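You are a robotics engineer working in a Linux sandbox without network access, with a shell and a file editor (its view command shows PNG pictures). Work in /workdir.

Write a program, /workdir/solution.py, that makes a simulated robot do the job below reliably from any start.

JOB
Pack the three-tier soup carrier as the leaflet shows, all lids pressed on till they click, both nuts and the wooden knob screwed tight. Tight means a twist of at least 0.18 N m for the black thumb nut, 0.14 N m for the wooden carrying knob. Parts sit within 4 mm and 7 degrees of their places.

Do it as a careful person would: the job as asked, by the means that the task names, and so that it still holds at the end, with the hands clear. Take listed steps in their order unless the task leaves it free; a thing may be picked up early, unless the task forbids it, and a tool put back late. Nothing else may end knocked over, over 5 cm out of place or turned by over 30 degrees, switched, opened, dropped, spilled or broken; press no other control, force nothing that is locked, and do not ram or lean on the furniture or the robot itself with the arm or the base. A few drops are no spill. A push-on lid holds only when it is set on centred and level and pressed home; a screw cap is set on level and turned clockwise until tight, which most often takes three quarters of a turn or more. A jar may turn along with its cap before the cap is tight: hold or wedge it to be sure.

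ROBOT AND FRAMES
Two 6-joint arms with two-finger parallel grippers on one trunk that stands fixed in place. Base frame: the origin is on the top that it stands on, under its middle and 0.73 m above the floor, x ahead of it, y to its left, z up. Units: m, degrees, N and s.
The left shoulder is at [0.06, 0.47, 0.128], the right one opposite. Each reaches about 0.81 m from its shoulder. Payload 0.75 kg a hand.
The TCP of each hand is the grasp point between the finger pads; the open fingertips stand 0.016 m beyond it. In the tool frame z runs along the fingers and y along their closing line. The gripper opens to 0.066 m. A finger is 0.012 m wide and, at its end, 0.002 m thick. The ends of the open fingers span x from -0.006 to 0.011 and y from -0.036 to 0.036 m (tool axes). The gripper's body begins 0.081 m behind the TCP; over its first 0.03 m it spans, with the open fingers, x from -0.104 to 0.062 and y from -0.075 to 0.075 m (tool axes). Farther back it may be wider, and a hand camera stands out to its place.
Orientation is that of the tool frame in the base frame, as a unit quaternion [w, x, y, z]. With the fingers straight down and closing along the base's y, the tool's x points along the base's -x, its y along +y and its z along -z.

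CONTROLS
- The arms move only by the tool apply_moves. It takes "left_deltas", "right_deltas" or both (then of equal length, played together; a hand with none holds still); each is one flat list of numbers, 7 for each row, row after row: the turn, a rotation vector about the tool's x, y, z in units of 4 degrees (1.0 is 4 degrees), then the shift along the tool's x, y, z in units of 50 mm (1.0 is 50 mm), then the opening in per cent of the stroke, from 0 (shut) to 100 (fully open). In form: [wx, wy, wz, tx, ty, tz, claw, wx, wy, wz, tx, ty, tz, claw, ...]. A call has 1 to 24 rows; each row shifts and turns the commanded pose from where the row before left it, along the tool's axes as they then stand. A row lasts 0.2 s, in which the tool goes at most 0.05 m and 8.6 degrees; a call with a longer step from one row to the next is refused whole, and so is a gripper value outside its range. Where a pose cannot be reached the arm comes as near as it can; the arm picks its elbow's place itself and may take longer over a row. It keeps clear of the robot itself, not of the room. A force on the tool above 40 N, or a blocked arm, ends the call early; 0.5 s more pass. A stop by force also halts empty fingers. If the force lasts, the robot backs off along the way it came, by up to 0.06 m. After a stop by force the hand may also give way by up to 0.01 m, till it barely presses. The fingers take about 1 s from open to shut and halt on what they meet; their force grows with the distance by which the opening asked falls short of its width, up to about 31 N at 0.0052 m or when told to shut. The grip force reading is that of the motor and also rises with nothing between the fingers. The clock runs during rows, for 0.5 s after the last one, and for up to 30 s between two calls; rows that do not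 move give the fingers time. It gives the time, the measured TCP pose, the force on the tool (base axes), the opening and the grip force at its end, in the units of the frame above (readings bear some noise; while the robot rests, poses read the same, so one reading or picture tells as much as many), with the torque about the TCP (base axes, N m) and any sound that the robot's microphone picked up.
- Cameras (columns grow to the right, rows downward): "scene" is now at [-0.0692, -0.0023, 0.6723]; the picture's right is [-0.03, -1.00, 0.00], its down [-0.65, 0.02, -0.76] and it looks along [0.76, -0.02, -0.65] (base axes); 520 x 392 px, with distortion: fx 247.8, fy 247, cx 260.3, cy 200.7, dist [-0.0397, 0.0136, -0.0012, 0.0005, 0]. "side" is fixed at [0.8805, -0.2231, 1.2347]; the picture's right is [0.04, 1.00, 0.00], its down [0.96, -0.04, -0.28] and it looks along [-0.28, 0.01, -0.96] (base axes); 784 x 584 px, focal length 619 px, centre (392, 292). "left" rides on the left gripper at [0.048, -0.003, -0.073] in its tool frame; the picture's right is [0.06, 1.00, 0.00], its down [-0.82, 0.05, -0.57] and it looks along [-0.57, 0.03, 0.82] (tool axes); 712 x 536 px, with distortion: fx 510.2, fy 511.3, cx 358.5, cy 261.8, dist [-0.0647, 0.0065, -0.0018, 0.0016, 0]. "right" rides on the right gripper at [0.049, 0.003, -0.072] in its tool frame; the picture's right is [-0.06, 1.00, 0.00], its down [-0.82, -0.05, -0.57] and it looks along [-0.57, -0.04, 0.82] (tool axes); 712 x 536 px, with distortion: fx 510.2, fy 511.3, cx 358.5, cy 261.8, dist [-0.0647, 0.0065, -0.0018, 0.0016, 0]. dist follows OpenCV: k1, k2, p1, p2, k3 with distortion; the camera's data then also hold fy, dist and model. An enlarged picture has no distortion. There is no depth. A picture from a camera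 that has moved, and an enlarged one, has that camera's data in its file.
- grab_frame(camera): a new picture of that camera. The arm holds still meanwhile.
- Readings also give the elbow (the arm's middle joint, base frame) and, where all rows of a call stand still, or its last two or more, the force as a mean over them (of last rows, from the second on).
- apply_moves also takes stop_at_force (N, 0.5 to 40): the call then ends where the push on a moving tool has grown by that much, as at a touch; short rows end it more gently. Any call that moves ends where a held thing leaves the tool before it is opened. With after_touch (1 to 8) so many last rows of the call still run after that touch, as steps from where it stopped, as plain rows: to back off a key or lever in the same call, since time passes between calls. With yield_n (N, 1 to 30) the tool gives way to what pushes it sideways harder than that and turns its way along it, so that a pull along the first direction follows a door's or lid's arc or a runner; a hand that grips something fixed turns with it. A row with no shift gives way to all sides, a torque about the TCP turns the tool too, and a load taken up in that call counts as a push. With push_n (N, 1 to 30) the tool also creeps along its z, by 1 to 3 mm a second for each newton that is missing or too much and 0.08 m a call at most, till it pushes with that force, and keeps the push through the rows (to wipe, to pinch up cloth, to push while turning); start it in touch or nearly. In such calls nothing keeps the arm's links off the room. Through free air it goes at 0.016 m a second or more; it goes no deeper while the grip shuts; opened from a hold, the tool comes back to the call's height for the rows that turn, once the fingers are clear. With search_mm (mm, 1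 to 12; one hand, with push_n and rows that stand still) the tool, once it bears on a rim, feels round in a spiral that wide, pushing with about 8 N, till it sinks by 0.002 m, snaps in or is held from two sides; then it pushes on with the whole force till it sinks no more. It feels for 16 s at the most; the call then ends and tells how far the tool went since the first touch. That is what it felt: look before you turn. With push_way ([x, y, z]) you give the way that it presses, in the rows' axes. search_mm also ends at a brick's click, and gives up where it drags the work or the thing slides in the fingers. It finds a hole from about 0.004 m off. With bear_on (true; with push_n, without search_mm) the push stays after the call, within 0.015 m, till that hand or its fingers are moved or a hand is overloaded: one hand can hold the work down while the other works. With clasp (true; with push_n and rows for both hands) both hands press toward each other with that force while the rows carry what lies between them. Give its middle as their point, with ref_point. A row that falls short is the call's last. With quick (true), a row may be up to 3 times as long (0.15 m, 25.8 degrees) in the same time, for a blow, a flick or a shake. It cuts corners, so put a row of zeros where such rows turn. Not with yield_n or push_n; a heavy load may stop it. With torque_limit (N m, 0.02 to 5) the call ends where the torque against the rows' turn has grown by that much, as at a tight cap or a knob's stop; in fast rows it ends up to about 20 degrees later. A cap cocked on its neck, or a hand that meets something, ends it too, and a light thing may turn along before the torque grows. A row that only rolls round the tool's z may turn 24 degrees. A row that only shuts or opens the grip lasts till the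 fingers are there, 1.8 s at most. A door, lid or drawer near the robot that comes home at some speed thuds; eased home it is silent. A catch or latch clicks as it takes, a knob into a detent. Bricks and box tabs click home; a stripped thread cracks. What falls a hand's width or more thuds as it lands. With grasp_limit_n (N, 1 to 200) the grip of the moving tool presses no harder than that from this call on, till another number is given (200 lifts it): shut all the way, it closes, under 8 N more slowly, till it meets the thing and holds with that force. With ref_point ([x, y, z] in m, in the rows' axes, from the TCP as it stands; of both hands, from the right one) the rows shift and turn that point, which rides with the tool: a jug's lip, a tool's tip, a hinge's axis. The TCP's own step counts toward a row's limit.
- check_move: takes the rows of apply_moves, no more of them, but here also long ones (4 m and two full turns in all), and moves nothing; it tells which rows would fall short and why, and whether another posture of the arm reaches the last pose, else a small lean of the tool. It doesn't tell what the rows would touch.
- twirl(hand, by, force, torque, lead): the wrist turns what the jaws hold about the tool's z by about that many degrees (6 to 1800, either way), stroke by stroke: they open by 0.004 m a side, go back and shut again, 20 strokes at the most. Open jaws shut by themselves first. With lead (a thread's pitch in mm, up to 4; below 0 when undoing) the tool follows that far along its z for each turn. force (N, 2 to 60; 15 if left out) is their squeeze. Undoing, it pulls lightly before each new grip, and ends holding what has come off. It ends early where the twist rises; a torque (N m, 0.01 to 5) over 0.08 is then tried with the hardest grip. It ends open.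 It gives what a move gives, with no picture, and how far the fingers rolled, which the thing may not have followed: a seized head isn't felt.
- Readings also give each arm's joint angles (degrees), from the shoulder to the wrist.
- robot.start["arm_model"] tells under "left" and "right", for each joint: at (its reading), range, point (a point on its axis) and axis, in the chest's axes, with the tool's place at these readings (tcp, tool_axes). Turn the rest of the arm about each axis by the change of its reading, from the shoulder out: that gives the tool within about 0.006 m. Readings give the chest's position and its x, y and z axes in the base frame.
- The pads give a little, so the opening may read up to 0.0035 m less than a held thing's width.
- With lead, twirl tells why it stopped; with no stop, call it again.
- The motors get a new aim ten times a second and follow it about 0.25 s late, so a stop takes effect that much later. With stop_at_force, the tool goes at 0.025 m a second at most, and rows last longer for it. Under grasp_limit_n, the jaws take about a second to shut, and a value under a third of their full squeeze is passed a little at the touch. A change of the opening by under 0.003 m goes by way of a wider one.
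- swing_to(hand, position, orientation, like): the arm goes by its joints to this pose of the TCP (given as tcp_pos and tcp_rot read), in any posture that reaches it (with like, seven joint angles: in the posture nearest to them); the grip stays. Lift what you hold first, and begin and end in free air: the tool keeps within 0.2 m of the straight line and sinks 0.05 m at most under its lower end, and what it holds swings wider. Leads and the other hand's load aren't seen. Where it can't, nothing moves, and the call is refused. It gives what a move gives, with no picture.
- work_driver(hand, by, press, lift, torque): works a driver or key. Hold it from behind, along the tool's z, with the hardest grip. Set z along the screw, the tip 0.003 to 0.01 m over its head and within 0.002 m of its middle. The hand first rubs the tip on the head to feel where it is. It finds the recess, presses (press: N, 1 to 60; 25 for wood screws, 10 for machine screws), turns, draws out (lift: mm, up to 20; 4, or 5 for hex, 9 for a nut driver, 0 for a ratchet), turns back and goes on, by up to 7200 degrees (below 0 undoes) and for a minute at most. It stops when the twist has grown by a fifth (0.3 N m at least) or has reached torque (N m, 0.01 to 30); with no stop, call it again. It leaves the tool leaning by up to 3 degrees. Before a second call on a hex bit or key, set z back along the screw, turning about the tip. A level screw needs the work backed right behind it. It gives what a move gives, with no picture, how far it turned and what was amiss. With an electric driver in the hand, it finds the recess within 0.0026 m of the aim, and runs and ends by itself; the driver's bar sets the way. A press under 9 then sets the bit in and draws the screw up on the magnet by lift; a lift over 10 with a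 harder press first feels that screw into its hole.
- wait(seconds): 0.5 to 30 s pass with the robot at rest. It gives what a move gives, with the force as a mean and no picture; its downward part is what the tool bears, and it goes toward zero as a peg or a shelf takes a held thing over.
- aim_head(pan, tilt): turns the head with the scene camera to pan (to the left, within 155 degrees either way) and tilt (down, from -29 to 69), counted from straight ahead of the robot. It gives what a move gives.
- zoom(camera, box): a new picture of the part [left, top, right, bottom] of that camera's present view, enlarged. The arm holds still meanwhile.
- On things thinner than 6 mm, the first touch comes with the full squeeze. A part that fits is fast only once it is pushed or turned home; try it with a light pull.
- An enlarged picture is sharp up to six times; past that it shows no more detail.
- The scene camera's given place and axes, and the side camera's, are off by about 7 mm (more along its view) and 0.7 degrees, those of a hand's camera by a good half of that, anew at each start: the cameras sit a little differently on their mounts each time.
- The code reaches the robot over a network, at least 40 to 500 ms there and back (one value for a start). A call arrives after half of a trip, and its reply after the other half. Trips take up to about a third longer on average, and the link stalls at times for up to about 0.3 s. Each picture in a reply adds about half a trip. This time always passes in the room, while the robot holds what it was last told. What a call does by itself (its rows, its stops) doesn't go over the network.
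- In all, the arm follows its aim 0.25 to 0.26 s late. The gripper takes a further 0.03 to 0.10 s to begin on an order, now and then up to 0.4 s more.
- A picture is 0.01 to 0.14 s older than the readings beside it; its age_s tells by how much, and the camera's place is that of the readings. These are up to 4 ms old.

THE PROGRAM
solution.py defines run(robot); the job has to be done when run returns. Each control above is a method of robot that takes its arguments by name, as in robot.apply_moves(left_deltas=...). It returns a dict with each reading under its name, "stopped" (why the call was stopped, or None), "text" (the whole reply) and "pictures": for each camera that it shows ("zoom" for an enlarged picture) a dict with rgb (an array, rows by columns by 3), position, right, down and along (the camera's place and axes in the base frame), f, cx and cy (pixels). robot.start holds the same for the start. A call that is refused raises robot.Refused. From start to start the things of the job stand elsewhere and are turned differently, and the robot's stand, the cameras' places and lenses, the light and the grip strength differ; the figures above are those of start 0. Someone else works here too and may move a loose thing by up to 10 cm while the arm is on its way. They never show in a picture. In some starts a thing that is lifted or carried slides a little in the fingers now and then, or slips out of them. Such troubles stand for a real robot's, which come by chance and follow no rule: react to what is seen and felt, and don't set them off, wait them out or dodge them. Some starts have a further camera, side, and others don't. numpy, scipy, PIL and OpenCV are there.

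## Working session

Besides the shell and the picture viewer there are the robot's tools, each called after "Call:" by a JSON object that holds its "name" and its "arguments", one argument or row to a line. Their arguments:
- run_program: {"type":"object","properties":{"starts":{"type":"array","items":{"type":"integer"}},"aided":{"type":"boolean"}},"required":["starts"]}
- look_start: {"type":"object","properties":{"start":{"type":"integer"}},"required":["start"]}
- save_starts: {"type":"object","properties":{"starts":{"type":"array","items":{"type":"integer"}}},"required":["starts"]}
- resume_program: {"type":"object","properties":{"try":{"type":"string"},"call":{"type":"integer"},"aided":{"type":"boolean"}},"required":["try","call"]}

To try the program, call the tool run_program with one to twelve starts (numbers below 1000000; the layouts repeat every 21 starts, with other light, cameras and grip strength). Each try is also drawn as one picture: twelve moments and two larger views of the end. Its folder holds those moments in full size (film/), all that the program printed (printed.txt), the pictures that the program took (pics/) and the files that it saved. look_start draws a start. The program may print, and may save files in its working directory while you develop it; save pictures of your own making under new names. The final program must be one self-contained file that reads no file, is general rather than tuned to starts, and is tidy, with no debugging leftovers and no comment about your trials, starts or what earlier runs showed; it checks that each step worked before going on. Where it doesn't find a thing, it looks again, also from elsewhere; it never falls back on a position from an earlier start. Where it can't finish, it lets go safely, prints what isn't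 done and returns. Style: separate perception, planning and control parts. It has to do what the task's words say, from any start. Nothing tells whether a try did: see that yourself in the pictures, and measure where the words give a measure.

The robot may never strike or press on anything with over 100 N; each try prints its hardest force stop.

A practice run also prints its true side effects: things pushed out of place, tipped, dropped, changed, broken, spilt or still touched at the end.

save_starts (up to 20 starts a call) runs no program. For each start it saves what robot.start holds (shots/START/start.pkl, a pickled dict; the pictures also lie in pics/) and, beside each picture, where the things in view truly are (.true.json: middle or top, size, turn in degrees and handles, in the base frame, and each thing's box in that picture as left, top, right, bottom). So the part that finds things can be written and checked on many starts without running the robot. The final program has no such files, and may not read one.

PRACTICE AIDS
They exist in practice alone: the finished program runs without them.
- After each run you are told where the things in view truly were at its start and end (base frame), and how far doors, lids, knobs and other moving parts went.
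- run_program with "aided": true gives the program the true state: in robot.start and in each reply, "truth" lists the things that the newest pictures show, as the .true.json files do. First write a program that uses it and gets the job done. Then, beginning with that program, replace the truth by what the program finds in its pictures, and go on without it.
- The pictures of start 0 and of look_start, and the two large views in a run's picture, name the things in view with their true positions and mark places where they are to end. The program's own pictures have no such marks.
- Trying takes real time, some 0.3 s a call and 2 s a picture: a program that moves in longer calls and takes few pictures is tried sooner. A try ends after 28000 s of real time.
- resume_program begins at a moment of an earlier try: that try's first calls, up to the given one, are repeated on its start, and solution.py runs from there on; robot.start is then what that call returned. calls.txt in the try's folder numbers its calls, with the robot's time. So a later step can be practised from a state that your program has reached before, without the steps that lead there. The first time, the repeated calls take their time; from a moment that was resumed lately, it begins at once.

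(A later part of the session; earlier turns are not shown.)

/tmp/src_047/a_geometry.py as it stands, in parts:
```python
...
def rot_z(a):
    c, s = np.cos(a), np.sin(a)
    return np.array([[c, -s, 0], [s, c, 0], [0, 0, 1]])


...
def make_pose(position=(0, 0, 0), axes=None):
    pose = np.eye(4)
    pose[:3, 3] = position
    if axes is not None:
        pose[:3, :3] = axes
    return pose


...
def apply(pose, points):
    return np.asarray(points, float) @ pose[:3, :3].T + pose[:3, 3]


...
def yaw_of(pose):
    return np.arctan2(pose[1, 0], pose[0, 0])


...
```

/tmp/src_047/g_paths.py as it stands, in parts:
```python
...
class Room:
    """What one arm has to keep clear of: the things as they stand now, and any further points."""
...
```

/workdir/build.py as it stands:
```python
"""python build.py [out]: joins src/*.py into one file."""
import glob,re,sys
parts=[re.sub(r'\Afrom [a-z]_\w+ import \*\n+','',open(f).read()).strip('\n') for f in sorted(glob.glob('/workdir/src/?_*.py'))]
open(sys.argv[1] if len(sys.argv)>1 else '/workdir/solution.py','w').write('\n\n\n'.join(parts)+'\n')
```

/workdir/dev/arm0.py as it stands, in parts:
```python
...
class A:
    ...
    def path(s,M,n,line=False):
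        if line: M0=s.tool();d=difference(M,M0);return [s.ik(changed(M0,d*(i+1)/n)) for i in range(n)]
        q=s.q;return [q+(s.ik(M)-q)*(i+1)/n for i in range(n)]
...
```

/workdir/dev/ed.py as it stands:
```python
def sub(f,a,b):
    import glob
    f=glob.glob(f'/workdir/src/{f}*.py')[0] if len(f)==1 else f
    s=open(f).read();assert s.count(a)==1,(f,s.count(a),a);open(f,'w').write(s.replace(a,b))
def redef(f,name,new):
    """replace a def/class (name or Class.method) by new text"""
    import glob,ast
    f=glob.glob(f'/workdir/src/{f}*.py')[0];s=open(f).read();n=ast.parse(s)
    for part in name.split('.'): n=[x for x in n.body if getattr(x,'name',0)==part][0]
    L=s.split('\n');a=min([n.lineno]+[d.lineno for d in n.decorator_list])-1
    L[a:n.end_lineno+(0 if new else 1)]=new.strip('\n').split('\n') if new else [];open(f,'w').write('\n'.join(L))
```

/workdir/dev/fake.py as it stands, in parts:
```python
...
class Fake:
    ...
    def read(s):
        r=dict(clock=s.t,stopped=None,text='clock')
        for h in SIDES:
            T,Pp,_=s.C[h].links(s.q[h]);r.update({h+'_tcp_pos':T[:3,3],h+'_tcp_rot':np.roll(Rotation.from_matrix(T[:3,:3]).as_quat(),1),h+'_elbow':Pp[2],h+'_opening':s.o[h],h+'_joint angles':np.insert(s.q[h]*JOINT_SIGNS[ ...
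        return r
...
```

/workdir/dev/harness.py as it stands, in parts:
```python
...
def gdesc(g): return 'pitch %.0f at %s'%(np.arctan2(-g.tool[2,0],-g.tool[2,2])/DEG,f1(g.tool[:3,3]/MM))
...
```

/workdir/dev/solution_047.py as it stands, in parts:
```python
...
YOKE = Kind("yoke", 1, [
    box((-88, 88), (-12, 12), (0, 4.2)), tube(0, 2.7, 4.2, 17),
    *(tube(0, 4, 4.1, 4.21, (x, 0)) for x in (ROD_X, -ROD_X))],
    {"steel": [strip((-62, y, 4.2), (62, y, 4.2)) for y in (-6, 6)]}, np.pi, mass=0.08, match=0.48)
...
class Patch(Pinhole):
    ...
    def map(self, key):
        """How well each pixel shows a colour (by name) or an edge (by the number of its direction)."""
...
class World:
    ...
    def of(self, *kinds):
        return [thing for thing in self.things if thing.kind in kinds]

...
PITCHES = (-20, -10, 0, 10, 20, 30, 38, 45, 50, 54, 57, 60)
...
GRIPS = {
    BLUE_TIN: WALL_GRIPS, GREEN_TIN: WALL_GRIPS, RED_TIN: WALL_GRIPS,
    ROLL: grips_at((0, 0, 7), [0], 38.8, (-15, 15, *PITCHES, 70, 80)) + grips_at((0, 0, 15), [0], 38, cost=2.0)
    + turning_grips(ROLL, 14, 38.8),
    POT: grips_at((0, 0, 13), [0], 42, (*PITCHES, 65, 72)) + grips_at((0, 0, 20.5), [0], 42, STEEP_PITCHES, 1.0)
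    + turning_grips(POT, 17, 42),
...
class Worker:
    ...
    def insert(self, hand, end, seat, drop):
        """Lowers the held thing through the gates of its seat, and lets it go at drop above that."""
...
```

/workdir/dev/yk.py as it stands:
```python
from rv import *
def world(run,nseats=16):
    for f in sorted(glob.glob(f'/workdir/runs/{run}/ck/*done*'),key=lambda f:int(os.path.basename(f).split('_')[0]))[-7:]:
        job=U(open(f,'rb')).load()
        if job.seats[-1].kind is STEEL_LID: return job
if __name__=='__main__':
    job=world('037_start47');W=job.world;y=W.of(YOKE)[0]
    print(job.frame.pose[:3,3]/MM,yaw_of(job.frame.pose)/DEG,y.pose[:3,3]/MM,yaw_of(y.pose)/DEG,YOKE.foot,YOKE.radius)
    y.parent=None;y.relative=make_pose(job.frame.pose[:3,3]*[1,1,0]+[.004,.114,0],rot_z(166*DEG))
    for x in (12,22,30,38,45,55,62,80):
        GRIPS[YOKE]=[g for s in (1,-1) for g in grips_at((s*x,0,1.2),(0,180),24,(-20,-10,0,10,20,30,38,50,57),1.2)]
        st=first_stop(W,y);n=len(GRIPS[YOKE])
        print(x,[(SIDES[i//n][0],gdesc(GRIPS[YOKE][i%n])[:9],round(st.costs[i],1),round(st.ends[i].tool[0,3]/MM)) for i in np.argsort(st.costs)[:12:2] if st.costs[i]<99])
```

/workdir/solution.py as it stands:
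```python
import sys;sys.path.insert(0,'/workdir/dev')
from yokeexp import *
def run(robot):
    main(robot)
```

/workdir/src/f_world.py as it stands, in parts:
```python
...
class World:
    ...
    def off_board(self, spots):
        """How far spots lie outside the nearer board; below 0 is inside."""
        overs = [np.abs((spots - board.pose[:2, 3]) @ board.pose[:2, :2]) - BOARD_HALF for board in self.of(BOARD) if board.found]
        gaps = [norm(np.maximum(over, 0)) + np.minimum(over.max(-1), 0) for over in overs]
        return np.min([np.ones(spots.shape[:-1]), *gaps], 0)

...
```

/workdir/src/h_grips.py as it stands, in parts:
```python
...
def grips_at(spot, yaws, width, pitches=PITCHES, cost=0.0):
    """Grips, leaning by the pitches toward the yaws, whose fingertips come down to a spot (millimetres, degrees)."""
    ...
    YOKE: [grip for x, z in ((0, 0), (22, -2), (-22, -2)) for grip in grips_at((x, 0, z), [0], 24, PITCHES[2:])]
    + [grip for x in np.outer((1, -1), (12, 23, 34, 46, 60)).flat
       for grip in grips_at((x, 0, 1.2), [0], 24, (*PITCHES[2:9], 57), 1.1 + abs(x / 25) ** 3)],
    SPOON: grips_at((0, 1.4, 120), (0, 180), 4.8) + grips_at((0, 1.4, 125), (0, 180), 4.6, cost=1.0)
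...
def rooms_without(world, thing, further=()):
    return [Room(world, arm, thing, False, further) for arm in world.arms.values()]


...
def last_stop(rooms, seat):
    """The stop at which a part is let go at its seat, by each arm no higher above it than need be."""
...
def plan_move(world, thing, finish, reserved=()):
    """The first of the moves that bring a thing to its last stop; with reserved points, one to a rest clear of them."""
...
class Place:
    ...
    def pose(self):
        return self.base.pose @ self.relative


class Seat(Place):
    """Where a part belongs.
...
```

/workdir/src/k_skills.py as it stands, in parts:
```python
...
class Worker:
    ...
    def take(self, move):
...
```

```bash
cd /workdir; for s in 152 47; do echo == $s; sed -n '/ROLE/,$p' runs/049_start$s/log.txt | grep -v " see \|settle\|sink" | cut -c1-120; done
cat > dev/yk3.py <<'E'
from yk import *
old=[grip for x, z in ((0, 0), (22, -2), (-22, -2), (12, 1.2), (-12, 1.2)) for grip in grips_at((x, 0, z), (0,), 24, PITCHES[2::1 + (z > 0)], max(z, 0))]
new=GRIPS[YOKE];rng=np.random.default_rng(int(sys.argv[1]));tot=np.zeros(3)
for run in sys.argv[2:]:
    job=world(run);W=job.world;y=W.of(YOKE)[0];p0=y.pose.copy();y.parent=None;room=Room(W,W.arms['left'],y,False)
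    seat=Seat(YOKE,job.frame,(0,0,171),16,1.3);fins=[]
    for G in (old,new): GRIPS[YOKE]=G;fins.append(last_stop(rooms_without(W,y),seat))
    n=0
    while n<12:
        xy=p0[:2,3]+rng.normal(0,.04,2)+[-.02,-.03];pose=make_pose([*xy,0],rot_z(yaw_of(p0)+rng.normal(0,.4)))
        gaps=W.off_board(apply(pose,YOKE.skin)[:,:2])
        if W.off_board(xy[None])[0]<-.003: pose[2,3]=BOARD_TOP
        elif gaps.min()<0: continue
        if room.tree.query(apply(pose,YOKE.skin))[0].min()<.004: continue
        y.relative=pose;n+=1;res=[]
        for G,fin in zip((old,new),fins):
            GRIPS[YOKE]=G
            try: m=plan_move(W,y,fin);res.append('%.1f/%.1f %s %s'%(m.take.cost,m.cost,gdesc(m.grip),m.last))
            except Unable as e: res.append(None)
        tot+=[1,*map(bool,res)]
        if not res[0]: print(run,(pose-job.frame.pose)[:3,3]/MM,'%.0f'%(yaw_of(pose)/DEG),'edge %.0f'%(gaps.min()/MM),res[1])
print(tot)
E
(timeout 90 ./py dev/yk3.py 1 037_start47 041_start71 041_start70 > /tmp/a.txt &  timeout 90 ./py dev/yk3.py 2 041_start72 041_start74 041_start101 > /tmp/b.txt; wait); cat /tmp/a.txt /tmp/b.txt
```

```text
== 152
55 148s ROLE 1 202.67877101898193
55 148s MOVE yoke left pitch 10 at [-45.4 0.0 18.1] cost 1.4/6.7 [418.3 158.6 18.3] tilt 1 -> [418.3 158.6 18.3] SEAT
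62 162s     fingers [23.1]
66 164s   inhand True [-0.8 0.1 -0.7 -0.5 0.2 0.1]
71 183s   inhand True [-1.6 0.1 -0.8 0.3 0.5 0.3]
73 187s   inhand True [-1.2 -0.0 -0.3 -1.4 0.3 0.0]
74 190s     letgo [0.4 0.3 1.0] tilt 1
81 196s MOVE yoke left pitch 20 at [-60.9 0.0 18.9] cost 0.6/5.3 [419.0 158.8 18.3] tilt 1 -> [419.0 158.8 18.3] SEAT
87 207s     fingers [22.9]
91 209s   inhand True [0.1 -0.2 -1.7 0.8 0.3 -0.2]
96 228s   inhand True [-0.5 -0.2 -1.8 0.1 0.6 -0.1]
98 232s   inhand True [-0.6 -0.2 -1.8 0.0 0.7 -0.2]
99 234s     letgo [0.7 -0.3 0.1] tilt 1
106 241s MOVE yoke left pitch 45 at [41.8 0.0 18.7] cost 1.8/8.0 [420.6 158.4 18.3] tilt 1 -> [420.6 158.4 18.3] SEAT
112 252s     fingers [22.9]
116 255s   inhand True [-0.1 0.3 -2.3 -0.4 -0.1 -0.2]
121 274s   inhand True [-0.2 0.1 -2.6 -0.3 -0.6 -0.0]
123 278s   inhand True [-0.1 0.1 -2.8 -0.8 -0.9 -0.1]
124 280s     letgo [-0.5 0.1 0.5] tilt 1
132 294s FINISHED
== 47
54 145s ROLE 0 194.71093130111694
54 145s MOVE yoke left pitch 30 at [31.7 0.0 19.2] cost 0.6/5.4 [416.5 154.3 18.3] tilt 1 -> [416.5 154.3 18.3] SEAT
60 176s     fingers [23.0]
64 178s   inhand True [0.6 -0.0 -0.7 0.3 -0.4 0.2]
69 199s   inhand True [-0.0 -0.2 -0.6 -0.0 -0.7 0.1]
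71 204s   inhand True [-0.2 -0.2 -1.3 0.1 -1.4 0.2]
72 208s     letgo [-0.4 -0.2 0.6] tilt 1
79 215s MOVE yoke left pitch 30 at [43.7 0.0 19.2] cost 1.6/7.4 [416.4 154.2 18.4] tilt 1 -> [416.4 154.2 18.4] SEAT
85 228s     fingers [23.0]
89 231s   inhand True [-0.3 0.2 -0.3 -0.1 -0.7 -0.1]
94 252s   inhand True [-0.2 -0.3 0.8 -0.2 -0.4 0.3]
96 257s   inhand True [-0.3 -0.2 -0.2 0.3 -1.3 0.3]
97 260s     letgo [0.7 -0.3 0.2] tilt 1
104 268s MOVE yoke left pitch 20 at [-60.9 0.0 18.9] cost 0.7/5.3 [417.3 154.3 18.3] tilt 1 -> [417.3 154.3 18.3] SEAT
110 282s     fingers [23.0]
114 284s   inhand True [0.8 -0.2 -0.3 0.1 -0.2 -0.3]
119 305s   inhand True [0.3 -0.2 -0.2 -0.2 -0.1 -0.2]
121 310s   inhand True [0.3 -0.1 -0.2 -0.5 -0.0 -0.2]
122 313s     letgo [0.7 -0.5 0.5] tilt 1
130 328s FINISHED
037_start47 [ 10.6 121.7  -0.0] 178 edge 23 4.4/11.0 pitch 20 at [-34.9 0.0 18.9] True
037_start47 [ 12.7 109.5  -0.0] 173 edge 28 3.9/13.7 pitch 38 at [-49.3 0.0 19.1] True
041_start71 [ 70.9 114.6  -0.1] 170 edge 18 3.5/21.0 pitch 38 at [-63.3 0.0 19.1] True
041_start71 [ 88.9 109.8  -0.1] 167 edge 18 6.4/18.5 pitch 20 at [33.1 0.0 18.9] False
041_start70 [  8.0 115.6   0.0] 4 edge 30 None
041_start70 [ 59.5 119.3   0.0] 3 edge 27 6.2/16.3 pitch 10 at [23.6 0.0 18.1] False
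041_start70 [ 41.3 106.5   0.0] 3 edge 40 None
041_start70 [150.0 236.6   9.0] -5 edge -93 1.8/8.2 pitch 45 at [-38.2 0.0 18.7] True
041_start70 [ 46.1 111.0   0.0] -9 edge 27 10.0/20.0 pitch 38 at [-49.3 0.0 19.1] True
041_start70 [ 86.9 102.4   0.0] 0 edge 49 6.9/22.7 pitch 30 at [43.7 0.0 19.2] False
[36.0 26.0 34.0]
[36.0 36.0 36.0]
```

```bash
cd /workdir; cat > /tmp/e.py <<'E'
import sys;sys.path.insert(0,'/workdir/dev')
from ed import *
sub('h','''(12, 23, 34, 46, 60)).flat
       for grip in grips_at((x, 0, 1.2), [0], 24, (*PITCHES[2:9], 57), 1.1 + abs(x / 25) ** 3)],''','''(12, 23, 34, 46, 60, 76)).flat
       for grip in grips_at((x, 0, 1.2), [0], 24, (*PITCHES[:9], 57), 1.1 + abs(x / 30) ** 3)],''')
E
python /tmp/e.py; (timeout 90 ./py dev/yk3.py 1 037_start47 041_start71 041_start70 > /tmp/a.txt &
cat > dev/yk2.py <<'E'
from yk import *
for d in sorted(glob.glob('/workdir/runs/041*')):
    job=world(os.path.basename(d))
    if not job: continue
    W=job.world;y=W.of(YOKE)[0];t0=time.time()
    seat=Seat(YOKE,job.frame,(0,0,171),16,1.3);fin=last_stop(rooms_without(W,y),seat)
    m=plan_move(W,y,fin);old=[l for l in open(d+'/log.txt') if 'MOVE yoke' in l][0].split('yoke')[1][:52]
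    print(d[-9:],gdesc(m.grip),'%.1f'%m.cost,m.last,'%.1fs'%(time.time()-t0),'| was',old)
E
timeout 90 ./py dev/yk2.py; wait); cat /tmp/a.txt
python build.py; python -m pyflakes solution.py 2>&1 | head -5; python -c "
import ast;s=open('solution.py').read();ast.parse(s);print(len(s.splitlines()),max(map(len,s.splitlines())))"; (cd /tmp && python -c "
import importlib.util as u;sp=u.spec_from_file_location('s','/workdir/solution.py');m=u.module_from_spec(sp);sp.loader.exec_module(m);print(len(m.GRIPS[m.YOKE]),m.run)"); diff dev/solution_047.py solution.py; cp solution.py dev/solution_050.py
```

```text
_start101 pitch 10 at [-21.4 0.0 14.9] 3.9 True 0.6s | was  left pitch 10 at [21.4 0.0 14.9] cost 1.4/3.9 [411.
_start103 pitch 20 at [-22.9 0.0 15.7] 2.8 True 0.5s | was  left pitch 20 at [22.9 -0.0 15.7] cost 0.3/2.8 [414
_start119 pitch 10 at [-21.4 0.0 14.9] 3.8 True 0.5s | was  left pitch 10 at [21.4 0.0 14.9] cost 1.4/3.8 [418.
1_start70 pitch 45 at [-26.2 0.0 15.5] 3.9 True 0.4s | was  left pitch 45 at [26.2 -0.0 15.5] cost 1.0/3.9 [465
1_start71 pitch 38 at [-25.3 0.0 15.9] 3.4 True 0.6s | was  left pitch 38 at [25.3 -0.0 15.9] cost 0.7/3.4 [478
1_start72 pitch 30 at [-24.3 0.0 16.0] 2.9 True 0.3s | was  left pitch 30 at [24.3 -0.0 16.0] cost 0.3/2.9 [465
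1_start74 pitch 30 at [-24.3 0.0 16.0] 3.0 True 0.4s | was  left pitch 30 at [24.3 -0.0 16.0] cost 0.4/3.0 [462
1_start75 pitch 45 at [-26.2 0.0 15.5] 3.5 True 0.4s | was  left pitch 45 at [26.2 -0.0 15.5] cost 0.6/3.5 [467
1_start86 pitch 20 at [-22.9 0.0 15.7] 2.8 True 0.4s | was  left pitch 20 at [22.9 -0.0 15.7] cost 0.3/2.8 [413
1_start90 pitch 10 at [-21.4 0.0 14.9] 5.9 True 0.7s | was  left pitch 10 at [21.4 0.0 14.9] cost 3.3/5.9 [406.
1_start94 pitch 0 at [25.0 0.0 16.7] 9.9 False 3.5s | was  left pitch 0 at [14.0 0.0 16.7] cost 1.5/10.4 [463.
037_start47 [ 10.6 121.7  -0.0] 178 edge 23 4.4/9.9 pitch 20 at [-34.9 0.0 18.9] True
037_start47 [ 12.7 109.5  -0.0] 173 edge 28 3.9/11.1 pitch 38 at [-49.3 0.0 19.1] True
041_start71 [ 70.9 114.6  -0.1] 170 edge 18 3.5/15.2 pitch 38 at [-63.3 0.0 19.1] True
041_start71 [ 88.9 109.8  -0.1] 167 edge 18 4.2/16.1 pitch 45 at [-64.2 0.0 18.7] True
041_start70 [  8.0 115.6   0.0] 4 edge 30 12.7/37.9 pitch -10 at [-72.6 0.0 16.7] False
041_start70 [ 59.5 119.3   0.0] 3 edge 27 6.2/15.8 pitch 10 at [23.6 0.0 18.1] False
041_start70 [ 41.3 106.5   0.0] 3 edge 40 None
041_start70 [150.0 236.6   9.0] -5 edge -93 1.8/7.2 pitch 45 at [-38.2 0.0 18.7] True
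041_start70 [ 46.1 111.0   0.0] -9 edge 27 3.1/14.9 pitch 30 at [-62.3 0.0 19.2] True
041_start70 [ 86.9 102.4   0.0] 0 edge 49 6.9/19.9 pitch 30 at [43.7 0.0 19.2] False
[36.0 26.0 35.0]
python3.13: No module named pyflakes
3355 130
150 <function run at 0x7ffa2d312520>
1808,1809c1808,1810
<     YOKE: [grip for x, z in ((0, 0), (22, -2), (-22, -2), (12, 1.2), (-12, 1.2))
<            for grip in grips_at((x, 0, z), (0, 180), 24, PITCHES[2::1 + (z > 0)], max(z, 0))],
---
>     YOKE: [grip for x, z in ((0, 0), (22, -2), (-22, -2)) for grip in grips_at((x, 0, z), [0], 24, PITCHES[2:])]
>     + [grip for x in np.outer((1, -1), (12, 23, 34, 46, 60, 76)).flat
>        for grip in grips_at((x, 0, 1.2), [0], 24, (*PITCHES[:9], 57), 1.1 + abs(x / 30) ** 3)],
2766a2768,2769
> # A nut or the knob that is no deeper on its stud than this is caught on the tip, and may fall when it is let go.
> STUD_TIP = 2.8 * MM
2895a2899,2905
>     def probe(self, hand, gate, depth):
>         """Lowers the held thing to a depth below a gate; returns how deep it is then seen to be."""
>         thing = hand.held
>         self.lower(hand, gate, -depth)
>         self.check_held(hand, sigmas(0.7, 1, 1.5, 1), thing.kind not in SMALL_KINDS)
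>         return -height_over(thing, gate) - thing.kind.foot * tilt_of(inverse(gate.pose) @ thing.pose)
> 
2901,2904c2911,2914
<         self.lower(hand, gate, -PROBE)
<         self.check_held(hand, sigmas(0.7, 1, 1.5, 1), thing.kind not in SMALL_KINDS)
<         below = height_over(thing, gate) + thing.kind.foot * tilt_of(inverse(gate.pose) @ thing.pose) < -0.3 * PROBE
<         if below and norm((thing.pose - gate.pose)[:2, 3]) < gate.play + 4.2 * MM:
---
>         depth, needed = self.probe(hand, gate, PROBE), STUD_TIP if thing.kind in (NUT, KNOB) else 0.3 * PROBE
>         if 0.3 * PROBE < depth < needed:
>             depth = self.probe(hand, gate, 2 * PROBE)
>         if depth > needed and norm((thing.pose - gate.pose)[:2, 3]) < gate.play + 4.2 * MM:
```

Call:
{"name": "run_program", "arguments": {
  "starts": [162,163,164,165,166,168,169,170,171,176]
}}

```text
start 162: the program ran to its end; ended at 2067 s after 1285 calls; force stops 0; side effects: none; picture: runs/050_start162/film.png
truly, at the start (base frame, m): carrier frame middle [0.468, -0.04, 0.093], turned 92.0 degrees; blue tin middle [0.326, -0.414, 0.034], turned -137.0 degrees; green tin middle [0.554, -0.429, 0.034], turned 9.0 degrees; red soup tin middle [0.325, 0.289, 0.034], turned -82.0 degrees; mini roll middle [0.345, -0.257, 0.024], turned -108.0 degrees; mini roll middle [0.333, -0.123, 0.015], turned -116.0 degrees; mini roll middle [0.332, -0.024, 0.015], turned 157.0 degrees; mini roll middle [0.646, -0.001, 0.015], turned -178.0 degrees; chutney pot middle [0.462, -0.272, 0.024], turned 10.0 degrees; oil phial middle [0.392, 0.435, 0.019], turned -117.0 degrees; chutney pot middle [0.612, -0.073, 0.015], turned 6.0 degrees; oil phial middle [0.513, 0.228, 0.028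], turned 49.0 degrees; carrier yoke middle [0.415, 0.105, 0.026], turned -180.0 degrees; carrier spoon middle [0.491, 0.18, 0.083], turned 90.0 degrees; chutney lid middle [0.638, -0.238, 0.017], turned -100.0 degrees; chutney lid middle [0.458, -0.199, 0.017], turned 11.0 degrees
truly, at the end (base frame, m): carrier frame middle [0.38, -0.085, 0.093], turned 146.0 degrees; blue tin middle [0.38, -0.086, 0.033], turned 146.0 degrees; green tin middle [0.38, -0.086, 0.079], turned -34.0 degrees; red soup tin middle [0.38, -0.086, 0.125], turned -34.0 degrees; mini roll middle [0.346, -0.093, 0.027], turned -128.0 degrees; mini roll middle [0.386, -0.118, 0.027], turned -31.0 degrees; mini roll middle [0.374, -0.052, 0.027], turned 26.0 degrees; mini roll middle [0.416, -0.08, 0.027], turned 57.0 degrees; chutney pot middle [0.356, -0.071, 0.072], turned 95.0 degrees; oil phial middle [0.359, -0.118, 0.077], turned -76.0 degrees; chutney pot middle [0.403, -0.103, 0.072], turned -15.0 degrees; oil phial middle [0.403, -0.054, 0.077], turned 14.0 degrees; carrier yoke middle [0.38, -0.086, 0.179], turned 146.0 degrees; carrier spoon middle [0.421, -0.026, 0.082], turned 146.0 degrees; chutney lid middle [0.403, -0.103, 0.082], turned -166.0 degrees; chutney lid middle [0.356, -0.071, 0.082], turned 7.0 degrees
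351 s: blue tin in place
407 s: roll in place
472 s: roll in place
624 s: roll in place
732 s: roll in place
794 s: green tin in place
841 s: pot in place
922 s: pot in place
984 s: pot lid fastened
1047 s: pot lid fastened
1102 s: phial in place
1156 s: phial in place
1222 s: red tin in place
1276 s: steel lid fastened
1318 s: yoke in place
1540 s: nut fastened
1758 s: nut fastened
1835 s: spoon in place
2061 s: knob fastened
The carrier is packed: the lids have clicked, and the nuts and the knob are tight.

start 163: the program ran to its end; ended at 2048 s after 1185 calls; force stops 0; side effects: none; picture: runs/050_start163/film.png
truly, at the start (base frame, m): carrier frame middle [0.413, -0.012, 0.093], turned 92.0 degrees; blue tin middle [0.381, -0.438, 0.034], turned 106.0 degrees; green tin middle [0.589, -0.391, 0.034], turned 168.0 degrees; red soup tin middle [0.409, 0.387, 0.034], turned 102.0 degrees; mini roll middle [0.428, -0.299, 0.024], turned 168.0 degrees; mini roll middle [0.417, -0.218, 0.024], turned 128.0 degrees; mini roll middle [0.273, -0.272, 0.015], turned 1.0 degrees; mini roll middle [0.517, -0.261, 0.024], turned 98.0 degrees; chutney pot middle [0.618, 0.054, 0.015], turned 151.0 degrees; oil phial middle [0.294, 0.326, 0.019], turned 35.0 degrees; chutney pot middle [0.347, -0.152, 0.024], turned -122.0 degrees; oil phial middle [0.321, 0.222, 0.028], turned -3.0 degrees; carrier yoke middle [0.391, 0.153, 0.025], turned -22.0 degrees; carrier spoon middle [0.496, 0.233, 0.083], turned 90.0 degrees; chutney lid middle [0.59, -0.223, 0.017], turned 90.0 degrees; chutney lid middle [0.588, -0.033, 0.008], turned 94.0 degrees
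truly, at the end (base frame, m): carrier frame middle [0.356, -0.036, 0.093], turned 148.0 degrees; blue tin middle [0.356, -0.037, 0.033], turned -33.0 degrees; green tin middle [0.356, -0.037, 0.079], turned 147.0 degrees; red soup tin middle [0.356, -0.037, 0.125], turned 147.0 degrees; mini roll middle [0.35, -0.003, 0.027], turned 72.0 degrees; mini roll middle [0.364, -0.07, 0.027], turned -130.0 degrees; mini roll middle [0.323, -0.046, 0.027], turned -18.0 degrees; mini roll middle [0.389, -0.03, 0.027], turned -10.0 degrees; chutney pot middle [0.38, -0.054, 0.072], turned 62.0 degrees; oil phial middle [0.334, -0.07, 0.077], turned 2.0 degrees; chutney pot middle [0.333, -0.023, 0.072], turned -48.0 degrees; oil phial middle [0.377, -0.005, 0.077], turned 9.0 degrees; carrier yoke middle [0.354, -0.036, 0.179], turned -33.0 degrees; carrier spoon middle [0.395, 0.024, 0.082], turned 149.0 degrees; chutney lid middle [0.333, -0.023, 0.082], turned -136.0 degrees; chutney lid middle [0.38, -0.054, 0.082], turned 32.0 degrees
300 s: blue tin in place
358 s: roll in place
420 s: roll in place
472 s: roll in place
543 s: roll in place
613 s: green tin in place
664 s: pot in place
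768 s: pot in place
840 s: pot lid fastened
908 s: pot lid fastened
962 s: phial in place
1006 s: phial in place
1096 s: red tin in place
1145 s: steel lid fastened
1188 s: yoke in place
1457 s: nut fastened
1720 s: nut fastened
1778 s: spoon in place
2042 s: knob fastened
The carrier is packed: the lids have clicked, and the nuts and the knob are tight.

start 164: the program ran to its end; ended at 2875 s after 1439 calls; force stops 0; side effects: none; picture: runs/050_start164/film.png
truly, at the start (base frame, m): carrier frame middle [0.46, 0.05, 0.093], turned 90.0 degrees; blue tin middle [0.359, -0.303, 0.034], turned 80.0 degrees; green tin middle [0.589, -0.329, 0.034], turned 8.0 degrees; red soup tin middle [0.29, 0.411, 0.032], turned 15.0 degrees; mini roll middle [0.43, -0.104, 0.024], turned 70.0 degrees; mini roll middle [0.331, 0.056, 0.015], turned -34.0 degrees; mini roll middle [0.667, -0.11, 0.015], turned -58.0 degrees; mini roll middle [0.516, -0.081, 0.024], turned -159.0 degrees; chutney pot middle [0.359, -0.165, 0.024], turned -15.0 degrees; oil phial middle [0.518, 0.327, 0.028], turned 127.0 degrees; chutney pot middle [0.609, 0.087, 0.015], turned -106.0 degrees; oil phial middle [0.673, 0.32, 0.019], turned -90.0 degrees; carrier yoke middle [0.411, 0.219, 0.026], turned -178.0 degrees; carrier spoon middle [0.485, 0.296, 0.083], turned 92.0 degrees; chutney lid middle [0.634, -0.015, 0.008], turned -59.0 degrees; chutney lid middle [0.607, -0.188, 0.017], turned 62.0 degrees
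truly, at the end (base frame, m): carrier frame middle [0.362, 0.095, 0.093], turned 88.0 degrees; blue tin middle [0.362, 0.096, 0.033], turned 88.0 degrees; green tin middle [0.363, 0.097, 0.079], turned 88.0 degrees; red soup tin middle [0.362, 0.097, 0.125], turned 88.0 degrees; mini roll middle [0.387, 0.12, 0.027], turned 128.0 degrees; mini roll middle [0.339, 0.121, 0.027], turned 1.0 degrees; mini roll middle [0.387, 0.071, 0.027], turned -2.0 degrees; mini roll middle [0.336, 0.073, 0.027], turned 117.0 degrees; chutney pot middle [0.364, 0.125, 0.072], turned -47.0 degrees; oil phial middle [0.324, 0.097, 0.077], turned 96.0 degrees; chutney pot middle [0.362, 0.07, 0.072], turned 176.0 degrees; oil phial middle [0.403, 0.094, 0.077], turned -108.0 degrees; carrier yoke middle [0.362, 0.095, 0.179], turned -92.0 degrees; carrier spoon middle [0.433, 0.094, 0.082], turned 88.0 degrees; chutney lid middle [0.362, 0.07, 0.083], turned -77.0 degrees; chutney lid middle [0.364, 0.125, 0.083], turned 106.0 degrees
305 s: the right hand is held up
314 s: the blue tin is not where it was
416 s: blue tin in place
500 s: roll in place
647 s: roll in place
770 s: roll in place
884 s: roll in place
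983 s: green tin in place
1037 s: pot in place
1097 s: pot in place
1196 s: pot lid fastened
1332 s: pot lid fastened
1396 s: phial in place
1456 s: phial in place
1548 s: red tin in place
1629 s: steel lid fastened
1698 s: yoke in place
1980 s: nut fastened
2471 s: nut fastened
2599 s: spoon in place
2868 s: knob fastened
The carrier is packed: the lids have clicked, and the nuts and the knob are tight.

start 165: the program ran to its end; ended at 1895 s after 1233 calls; force stops 0; side effects: none; picture: runs/050_start165/film.png
truly, at the start (base frame, m): carrier frame middle [0.46, 0.0, 0.093], turned 90.0 degrees; blue tin middle [0.401, -0.363, 0.034], turned 91.0 degrees; green tin middle [0.58, -0.462, 0.033], turned 126.0 degrees; red soup tin middle [0.354, 0.403, 0.034], turned -70.0 degrees; mini roll middle [0.24, -0.29, 0.015], turned 23.0 degrees; mini roll middle [0.627, -0.132, 0.024], turned -93.0 degrees; mini roll middle [0.332, 0.004, 0.015], turned -17.0 degrees; mini roll middle [0.406, -0.165, 0.024], turned 33.0 degrees; chutney pot middle [0.335, -0.16, 0.024], turned 89.0 degrees; oil phial middle [0.678, 0.203, 0.019], turned -11.0 degrees; chutney pot middle [0.527, -0.237, 0.024], turned -5.0 degrees; oil phial middle [0.424, 0.25, 0.028], turned -63.0 degrees; carrier yoke middle [0.415, 0.155, 0.026], turned 180.0 degrees; carrier spoon middle [0.492, 0.23, 0.083], turned 90.0 degrees; chutney lid middle [0.524, -0.141, 0.017], turned 56.0 degrees; chutney lid middle [0.598, -0.01, 0.008], turned -165.0 degrees
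truly, at the end (base frame, m): carrier frame middle [0.376, -0.037, 0.093], turned 145.0 degrees; blue tin middle [0.377, -0.037, 0.033], turned -35.0 degrees; green tin middle [0.376, -0.037, 0.079], turned 145.0 degrees; red soup tin middle [0.377, -0.037, 0.125], turned -36.0 degrees; mini roll middle [0.344, -0.042, 0.027], turned -13.0 degrees; mini roll middle [0.412, -0.031, 0.027], turned -115.0 degrees; mini roll middle [0.372, -0.003, 0.027], turned -176.0 degrees; mini roll middle [0.383, -0.07, 0.027], turned -78.0 degrees; chutney pot middle [0.354, -0.021, 0.072], turned -171.0 degrees; oil phial middle [0.399, -0.006, 0.077], turned -108.0 degrees; chutney pot middle [0.398, -0.053, 0.072], turned -70.0 degrees; oil phial middle [0.354, -0.068, 0.077], turned -83.0 degrees; carrier yoke middle [0.375, -0.037, 0.179], turned 144.0 degrees; carrier spoon middle [0.421, 0.025, 0.082], turned 145.0 degrees; chutney lid middle [0.354, -0.021, 0.082], turned -174.0 degrees; chutney lid middle [0.398, -0.053, 0.082], turned 129.0 degrees
330 s: blue tin in place
380 s: roll in place
434 s: roll in place
485 s: roll in place
532 s: roll in place
598 s: green tin in place
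642 s: pot in place
687 s: pot in place
757 s: pot lid fastened
858 s: pot lid fastened
902 s: phial in place
948 s: phial in place
1021 s: red tin in place
1065 s: steel lid fastened
1104 s: yoke in place
1340 s: nut fastened
1589 s: nut fastened
1645 s: spoon in place
1890 s: knob fastened
The carrier is packed: the lids have clicked, and the nuts and the knob are tight.

start 166: the program ran to its end; ended at 2450 s after 1431 calls; force stops 0; side effects: none; picture: runs/050_start166/film.png
truly, at the start (base frame, m): carrier frame middle [0.46, 0.0, 0.093], turned 90.0 degrees; blue tin middle [0.36, -0.44, 0.034], turned -60.0 degrees; green tin middle [0.626, -0.416, 0.034], turned 47.0 degrees; red soup tin middle [0.338, 0.388, 0.034], turned 137.0 degrees; mini roll middle [0.218, -0.256, 0.015], turned -109.0 degrees; mini roll middle [0.394, -0.292, 0.024], turned -26.0 degrees; mini roll middle [0.476, -0.129, 0.024], turned 145.0 degrees; mini roll middle [0.589, -0.098, 0.015], turned 104.0 degrees; chutney pot middle [0.661, -0.071, 0.015], turned 42.0 degrees; oil phial middle [0.326, -0.085, 0.019], turned -30.0 degrees; chutney pot middle [0.568, -0.165, 0.024], turned -30.0 degrees; oil phial middle [0.641, 0.214, 0.028], turned -58.0 degrees; carrier yoke middle [0.415, 0.155, 0.026], turned -180.0 degrees; carrier spoon middle [0.491, 0.23, 0.083], turned 90.0 degrees; chutney lid middle [0.648, -0.207, 0.016], turned -152.0 degrees; chutney lid middle [0.627, 0.074, 0.008], turned -103.0 degrees
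truly, at the end (base frame, m): carrier frame middle [0.378, -0.036, 0.093], turned 146.0 degrees; blue tin middle [0.378, -0.036, 0.033], turned 146.0 degrees; green tin middle [0.378, -0.036, 0.079], turned 146.0 degrees; red soup tin middle [0.379, -0.037, 0.125], turned 146.0 degrees; mini roll middle [0.345, -0.042, 0.027], turned -67.0 degrees; mini roll middle [0.37, -0.004, 0.027], turned -133.0 degrees; mini roll middle [0.384, -0.069, 0.027], turned -37.0 degrees; mini roll middle [0.413, -0.03, 0.027], turned 68.0 degrees; chutney pot middle [0.402, -0.053, 0.072], turned 39.0 degrees; oil phial middle [0.357, -0.067, 0.077], turned -25.0 degrees; chutney pot middle [0.355, -0.021, 0.072], turned 80.0 degrees; oil phial middle [0.401, -0.004, 0.077], turned -156.0 degrees; carrier yoke middle [0.379, -0.036, 0.179], turned 146.0 degrees; carrier spoon middle [0.419, 0.023, 0.082], turned 146.0 degrees; chutney lid middle [0.355, -0.021, 0.083], turned -54.0 degrees; chutney lid middle [0.402, -0.053, 0.083], turned -123.0 degrees
227 s: the phial is not where it was
406 s: blue tin in place
460 s: roll in place
518 s: roll in place
585 s: roll in place
634 s: roll in place
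710 s: green tin in place
758 s: pot in place
850 s: pot in place
956 s: pot lid fastened
1030 s: pot lid fastened
1072 s: phial in place
1119 s: phial in place
1198 s: red tin in place
1275 s: steel lid fastened
1326 s: yoke in place
1549 s: nut fastened
1809 s: nut fastened
1874 s: spoon in place
1938 s: the knob is not where it was
1952 s: the knob is not where it was
2444 s: knob fastened
The carrier is packed: the lids have clicked, and the nuts and the knob are tight.

start 168: the program ran to its end; ended at 2601 s after 1269 calls; force stops 0; side effects: none; picture: runs/050_start168/film.png
truly, at the start (base frame, m): carrier frame middle [0.51, -0.05, 0.093], turned 90.0 degrees; blue tin middle [0.445, -0.41, 0.034], turned 90.0 degrees; green tin middle [0.63, -0.45, 0.034], turned -112.0 degrees; red soup tin middle [0.372, 0.348, 0.034], turned -65.0 degrees; mini roll middle [0.371, -0.109, 0.015], turned -133.0 degrees; mini roll middle [0.441, -0.202, 0.024], turned 17.0 degrees; mini roll middle [0.715, -0.258, 0.015], turned 21.0 degrees; mini roll middle [0.326, -0.276, 0.015], turned 127.0 degrees; chutney pot middle [0.582, -0.276, 0.024], turned -179.0 degrees; oil phial middle [0.667, 0.199, 0.028], turned 148.0 degrees; chutney pot middle [0.555, -0.204, 0.024], turned 90.0 degrees; oil phial middle [0.505, 0.239, 0.028], turned 171.0 degrees; carrier yoke middle [0.467, 0.143, 0.026], turned 180.0 degrees; carrier spoon middle [0.544, 0.217, 0.083], turned 90.0 degrees; chutney lid middle [0.664, -0.118, 0.008], turned 25.0 degrees; chutney lid middle [0.64, -0.203, 0.017], turned 90.0 degrees
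truly, at the end (base frame, m): carrier frame middle [0.388, -0.085, 0.093], turned 147.0 degrees; blue tin middle [0.388, -0.086, 0.033], turned -33.0 degrees; green tin middle [0.388, -0.086, 0.079], turned -33.0 degrees; red soup tin middle [0.389, -0.086, 0.125], turned -33.0 degrees; mini roll middle [0.397, -0.118, 0.027], turned -34.0 degrees; mini roll middle [0.383, -0.052, 0.027], turned -30.0 degrees; mini roll middle [0.423, -0.078, 0.027], turned -157.0 degrees; mini roll middle [0.356, -0.094, 0.027], turned 113.0 degrees; chutney pot middle [0.365, -0.071, 0.072], turned -47.0 degrees; oil phial middle [0.409, -0.054, 0.077], turned 102.0 degrees; chutney pot middle [0.411, -0.102, 0.072], turned 27.0 degrees; oil phial middle [0.368, -0.118, 0.077], turned 137.0 degrees; carrier yoke middle [0.389, -0.086, 0.179], turned 147.0 degrees; carrier spoon middle [0.427, -0.025, 0.082], turned 147.0 degrees; chutney lid middle [0.411, -0.102, 0.083], turned -84.0 degrees; chutney lid middle [0.365, -0.071, 0.083], turned -153.0 degrees
386 s: blue tin in place
462 s: roll in place
537 s: roll in place
616 s: roll in place
746 s: roll in place
835 s: green tin in place
900 s: pot in place
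966 s: pot in place
1050 s: pot lid fastened
1173 s: pot lid fastened
1280 s: phial in place
1303 s: the left hand is held up
1370 s: phial in place
1484 s: red tin in place
1578 s: steel lid fastened
1636 s: yoke in place
1905 s: nut fastened
2209 s: nut fastened
2311 s: spoon in place
2594 s: knob fastened
The carrier is packed: the lids have clicked, and the nuts and the knob are tight.

start 169: the program ran to its end; ended at 1867 s after 1247 calls; force stops 0; side effects: none; picture: runs/050_start169/film.png
truly, at the start (base frame, m): carrier frame middle [0.457, -0.067, 0.093], turned 88.0 degrees; blue tin middle [0.358, -0.437, 0.034], turned 163.0 degrees; green tin middle [0.561, -0.42, 0.034], turned 90.0 degrees; red soup tin middle [0.316, 0.367, 0.034], turned -119.0 degrees; mini roll middle [0.233, -0.304, 0.015], turned 171.0 degrees; mini roll middle [0.433, -0.231, 0.024], turned 28.0 degrees; mini roll middle [0.456, -0.316, 0.024], turned 93.0 degrees; mini roll middle [0.584, -0.097, 0.015], turned 2.0 degrees; chutney pot middle [0.661, -0.388, 0.02], turned -6.0 degrees; oil phial middle [0.589, 0.028, 0.019], turned -104.0 degrees; chutney pot middle [0.653, -0.072, 0.015], turned 102.0 degrees; oil phial middle [0.44, 0.32, 0.028], turned 115.0 degrees; carrier yoke middle [0.415, 0.105, 0.026], turned 180.0 degrees; carrier spoon middle [0.492, 0.18, 0.083], turned 90.0 degrees; chutney lid middle [0.568, -0.29, 0.017], turned 95.0 degrees; chutney lid middle [0.659, -0.147, 0.008], turned 1.0 degrees
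truly, at the end (base frame, m): carrier frame middle [0.393, -0.092, 0.093], turned 143.0 degrees; blue tin middle [0.392, -0.092, 0.033], turned -36.0 degrees; green tin middle [0.391, -0.092, 0.079], turned 143.0 degrees; red soup tin middle [0.392, -0.093, 0.125], turned -37.0 degrees; mini roll middle [0.358, -0.098, 0.027], turned -166.0 degrees; mini roll middle [0.397, -0.127, 0.027], turned 152.0 degrees; mini roll middle [0.387, -0.059, 0.027], turned -35.0 degrees; mini roll middle [0.425, -0.086, 0.027], turned -49.0 degrees; chutney pot middle [0.369, -0.076, 0.072], turned 122.0 degrees; oil phial middle [0.415, -0.06, 0.077], turned -20.0 degrees; chutney pot middle [0.413, -0.109, 0.072], turned 110.0 degrees; oil phial middle [0.368, -0.122, 0.077], turned 65.0 degrees; carrier yoke middle [0.393, -0.093, 0.179], turned 143.0 degrees; carrier spoon middle [0.434, -0.037, 0.082], turned 143.0 degrees; chutney lid middle [0.369, -0.076, 0.083], turned -137.0 degrees; chutney lid middle [0.413, -0.109, 0.083], turned -51.0 degrees
281 s: blue tin in place
331 s: roll in place
375 s: roll in place
423 s: roll in place
470 s: roll in place
484 s: the fingers missed the green tin
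545 s: green tin in place
599 s: pot in place
675 s: pot in place
730 s: pot lid fastened
787 s: pot lid fastened
882 s: phial in place
960 s: phial in place
1038 s: red tin in place
1103 s: steel lid fastened
1146 s: yoke in place
1350 s: nut fastened
1576 s: nut fastened
1651 s: spoon in place
1862 s: knob fastened
The carrier is packed: the lids have clicked, and the nuts and the knob are tight.

start 170: the program ran to its end; ended at 2248 s after 1261 calls; force stops 0; side effects: none; picture: runs/050_start170/film.png
truly, at the start (base frame, m): carrier frame middle [0.42, -0.007, 0.093], turned -165.0 degrees; blue tin middle [0.37, -0.437, 0.034], turned -88.0 degrees; green tin middle [0.604, -0.408, 0.034], turned -60.0 degrees; red soup tin middle [0.321, 0.367, 0.034], turned 57.0 degrees; mini roll middle [0.237, -0.258, 0.015], turned 40.0 degrees; mini roll middle [0.389, -0.315, 0.024], turned -89.0 degrees; mini roll middle [0.529, -0.247, 0.024], turned 54.0 degrees; mini roll middle [0.459, -0.251, 0.024], turned 125.0 degrees; chutney pot middle [0.613, -0.228, 0.024], turned -132.0 degrees; oil phial middle [0.619, 0.19, 0.028], turned -131.0 degrees; chutney pot middle [0.441, -0.158, 0.024], turned -178.0 degrees; oil phial middle [0.509, 0.393, 0.028], turned 168.0 degrees; carrier yoke middle [0.415, 0.155, 0.026], turned -180.0 degrees; carrier spoon middle [0.491, 0.23, 0.083], turned 90.0 degrees; chutney lid middle [0.583, 0.058, 0.008], turned -91.0 degrees; chutney lid middle [0.63, -0.07, 0.008], turned -169.0 degrees
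truly, at the end (base frame, m): carrier frame middle [0.383, -0.046, 0.093], turned 142.0 degrees; blue tin middle [0.383, -0.046, 0.033], turned 142.0 degrees; green tin middle [0.383, -0.046, 0.079], turned -38.0 degrees; red soup tin middle [0.383, -0.046, 0.125], turned 141.0 degrees; mini roll middle [0.35, -0.05, 0.027], turned 60.0 degrees; mini roll middle [0.379, -0.012, 0.027], turned 173.0 degrees; mini roll middle [0.416, -0.042, 0.027], turned -41.0 degrees; mini roll middle [0.386, -0.081, 0.027], turned -108.0 degrees; chutney pot middle [0.404, -0.065, 0.072], turned 161.0 degrees; oil phial middle [0.406, -0.016, 0.077], turned 132.0 degrees; chutney pot middle [0.361, -0.029, 0.072], turned -170.0 degrees; oil phial middle [0.358, -0.077, 0.077], turned -24.0 degrees; carrier yoke middle [0.382, -0.047, 0.179], turned 142.0 degrees; carrier spoon middle [0.426, 0.01, 0.082], turned 142.0 degrees; chutney lid middle [0.361, -0.029, 0.082], turned -100.0 degrees; chutney lid middle [0.404, -0.065, 0.082], turned 153.0 degrees
302 s: blue tin in place
371 s: roll in place
441 s: roll in place
503 s: roll in place
585 s: roll in place
656 s: green tin in place
703 s: pot in place
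762 s: pot in place
892 s: pot lid fastened
1010 s: pot lid fastened
1077 s: phial in place
1134 s: phial in place
1213 s: red tin in place
1268 s: steel lid fastened
1330 s: yoke in place
1610 s: nut fastened
1896 s: nut fastened
1965 s: spoon in place
2241 s: knob fastened
The carrier is packed: the lids have clicked, and the nuts and the knob are tight.

start 171: the program ran to its end; ended at 1964 s after 1307 calls; force stops 0; side effects: none; picture: runs/050_start171/film.png
truly, at the start (base frame, m): carrier frame middle [0.51, -0.05, 0.093], turned 90.0 degrees; blue tin middle [0.385, -0.475, 0.034], turned 102.0 degrees; green tin middle [0.634, -0.449, 0.034], turned -107.0 degrees; red soup tin middle [0.347, 0.279, 0.032], turned 175.0 degrees; mini roll middle [0.34, -0.316, 0.015], turned 170.0 degrees; mini roll middle [0.381, -0.181, 0.024], turned 131.0 degrees; mini roll middle [0.431, -0.33, 0.024], turned -81.0 degrees; mini roll middle [0.474, -0.205, 0.024], turned 90.0 degrees; chutney pot middle [0.54, -0.18, 0.024], turned 34.0 degrees; oil phial middle [0.387, -0.118, 0.019], turned -29.0 degrees; chutney pot middle [0.674, -0.018, 0.015], turned -67.0 degrees; oil phial middle [0.509, 0.281, 0.028], turned 9.0 degrees; carrier yoke middle [0.466, 0.113, 0.026], turned -179.0 degrees; carrier spoon middle [0.541, 0.19, 0.083], turned 91.0 degrees; chutney lid middle [0.64, -0.273, 0.017], turned 90.0 degrees; chutney lid middle [0.633, -0.192, 0.017], turned 78.0 degrees
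truly, at the end (base frame, m): carrier frame middle [0.4, -0.086, 0.093], turned 121.0 degrees; blue tin middle [0.399, -0.086, 0.033], turned -59.0 degrees; green tin middle [0.399, -0.086, 0.079], turned -59.0 degrees; red soup tin middle [0.399, -0.087, 0.125], turned -60.0 degrees; mini roll middle [0.364, -0.077, 0.027], turned 123.0 degrees; mini roll middle [0.432, -0.096, 0.027], turned -170.0 degrees; mini roll middle [0.406, -0.054, 0.027], turned 145.0 degrees; mini roll middle [0.39, -0.121, 0.027], turned 177.0 degrees; chutney pot middle [0.384, -0.063, 0.072], turned 125.0 degrees; oil phial middle [0.367, -0.105, 0.077], turned -44.0 degrees; chutney pot middle [0.413, -0.11, 0.072], turned -95.0 degrees; oil phial middle [0.433, -0.065, 0.077], turned -20.0 degrees; carrier yoke middle [0.399, -0.086, 0.179], turned 121.0 degrees; carrier spoon middle [0.461, -0.049, 0.082], turned 121.0 degrees; chutney lid middle [0.384, -0.063, 0.082], turned -163.0 degrees; chutney lid middle [0.413, -0.11, 0.082], turned 5.0 degrees
346 s: blue tin in place
392 s: roll in place
445 s: roll in place
499 s: roll in place
556 s: roll in place
611 s: green tin in place
652 s: pot in place
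731 s: pot in place
792 s: pot lid fastened
851 s: pot lid fastened
886 s: phial in place
972 s: phial in place
1044 s: red tin in place
1086 s: steel lid fastened
1129 s: yoke in place
1366 s: nut fastened
1584 s: nut fastened
1629 s: the left hand is held up
1748 s: spoon in place
1959 s: knob fastened
The carrier is packed: the lids have clicked, and the nuts and the knob are tight.

start 176: the program ran to its end; ended at 2472 s after 1298 calls; force stops 0; side effects: none; picture: runs/050_start176/film.png
truly, at the start (base frame, m): carrier frame middle [0.51, -0.05, 0.093], turned 90.0 degrees; blue tin middle [0.405, -0.498, 0.034], turned 87.0 degrees; green tin middle [0.63, -0.427, 0.034], turned 17.0 degrees; red soup tin middle [0.394, 0.317, 0.034], turned 75.0 degrees; mini roll middle [0.452, -0.366, 0.024], turned -123.0 degrees; mini roll middle [0.402, -0.205, 0.024], turned 90.0 degrees; mini roll middle [0.247, -0.339, 0.015], turned -119.0 degrees; mini roll middle [0.66, -0.081, 0.015], turned -49.0 degrees; chutney pot middle [0.379, -0.127, 0.015], turned 41.0 degrees; oil phial middle [0.693, 0.211, 0.028], turned 171.0 degrees; chutney pot middle [0.594, -0.24, 0.024], turned -128.0 degrees; oil phial middle [0.719, 0.25, 0.01], turned -95.0 degrees; carrier yoke middle [0.475, 0.105, 0.026], turned 157.0 degrees; carrier spoon middle [0.541, 0.18, 0.083], turned 90.0 degrees; chutney lid middle [0.491, -0.21, 0.017], turned -2.0 degrees; chutney lid middle [0.655, -0.157, 0.013], turned -177.0 degrees
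truly, at the end (base frame, m): carrier frame middle [0.394, -0.084, 0.093], turned 146.0 degrees; blue tin middle [0.394, -0.084, 0.033], turned -34.0 degrees; green tin middle [0.394, -0.084, 0.079], turned 146.0 degrees; red soup tin middle [0.395, -0.085, 0.125], turned 146.0 degrees; mini roll middle [0.387, -0.052, 0.027], turned 144.0 degrees; mini roll middle [0.4, -0.119, 0.027], turned -123.0 degrees; mini roll middle [0.361, -0.091, 0.027], turned -79.0 degrees; mini roll middle [0.428, -0.079, 0.027], turned 152.0 degrees; chutney pot middle [0.371, -0.07, 0.072], turned 97.0 degrees; oil phial middle [0.372, -0.116, 0.077], turned 136.0 degrees; chutney pot middle [0.416, -0.1, 0.072], turned 167.0 degrees; oil phial middle [0.416, -0.051, 0.077], turned 67.0 degrees; carrier yoke middle [0.393, -0.084, 0.179], turned 146.0 degrees; carrier spoon middle [0.434, -0.026, 0.082], turned 146.0 degrees; chutney lid middle [0.371, -0.07, 0.083], turned 98.0 degrees; chutney lid middle [0.416, -0.1, 0.083], turned 134.0 degrees
381 s: blue tin in place
437 s: roll in place
503 s: roll in place
570 s: roll in place
676 s: roll in place
765 s: green tin in place
820 s: pot in place
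878 s: pot in place
956 s: pot lid fastened
1027 s: pot lid fastened
1178 s: phial in place
1349 s: phial in place
1437 s: red tin in place
1522 s: steel lid fastened
1575 s: yoke in place
1853 s: nut fastened
2124 s: nut fastened
2191 s: spoon in place
2465 s: knob fastened
The carrier is packed: the lids have clicked, and the nuts and the knob are tight.
```

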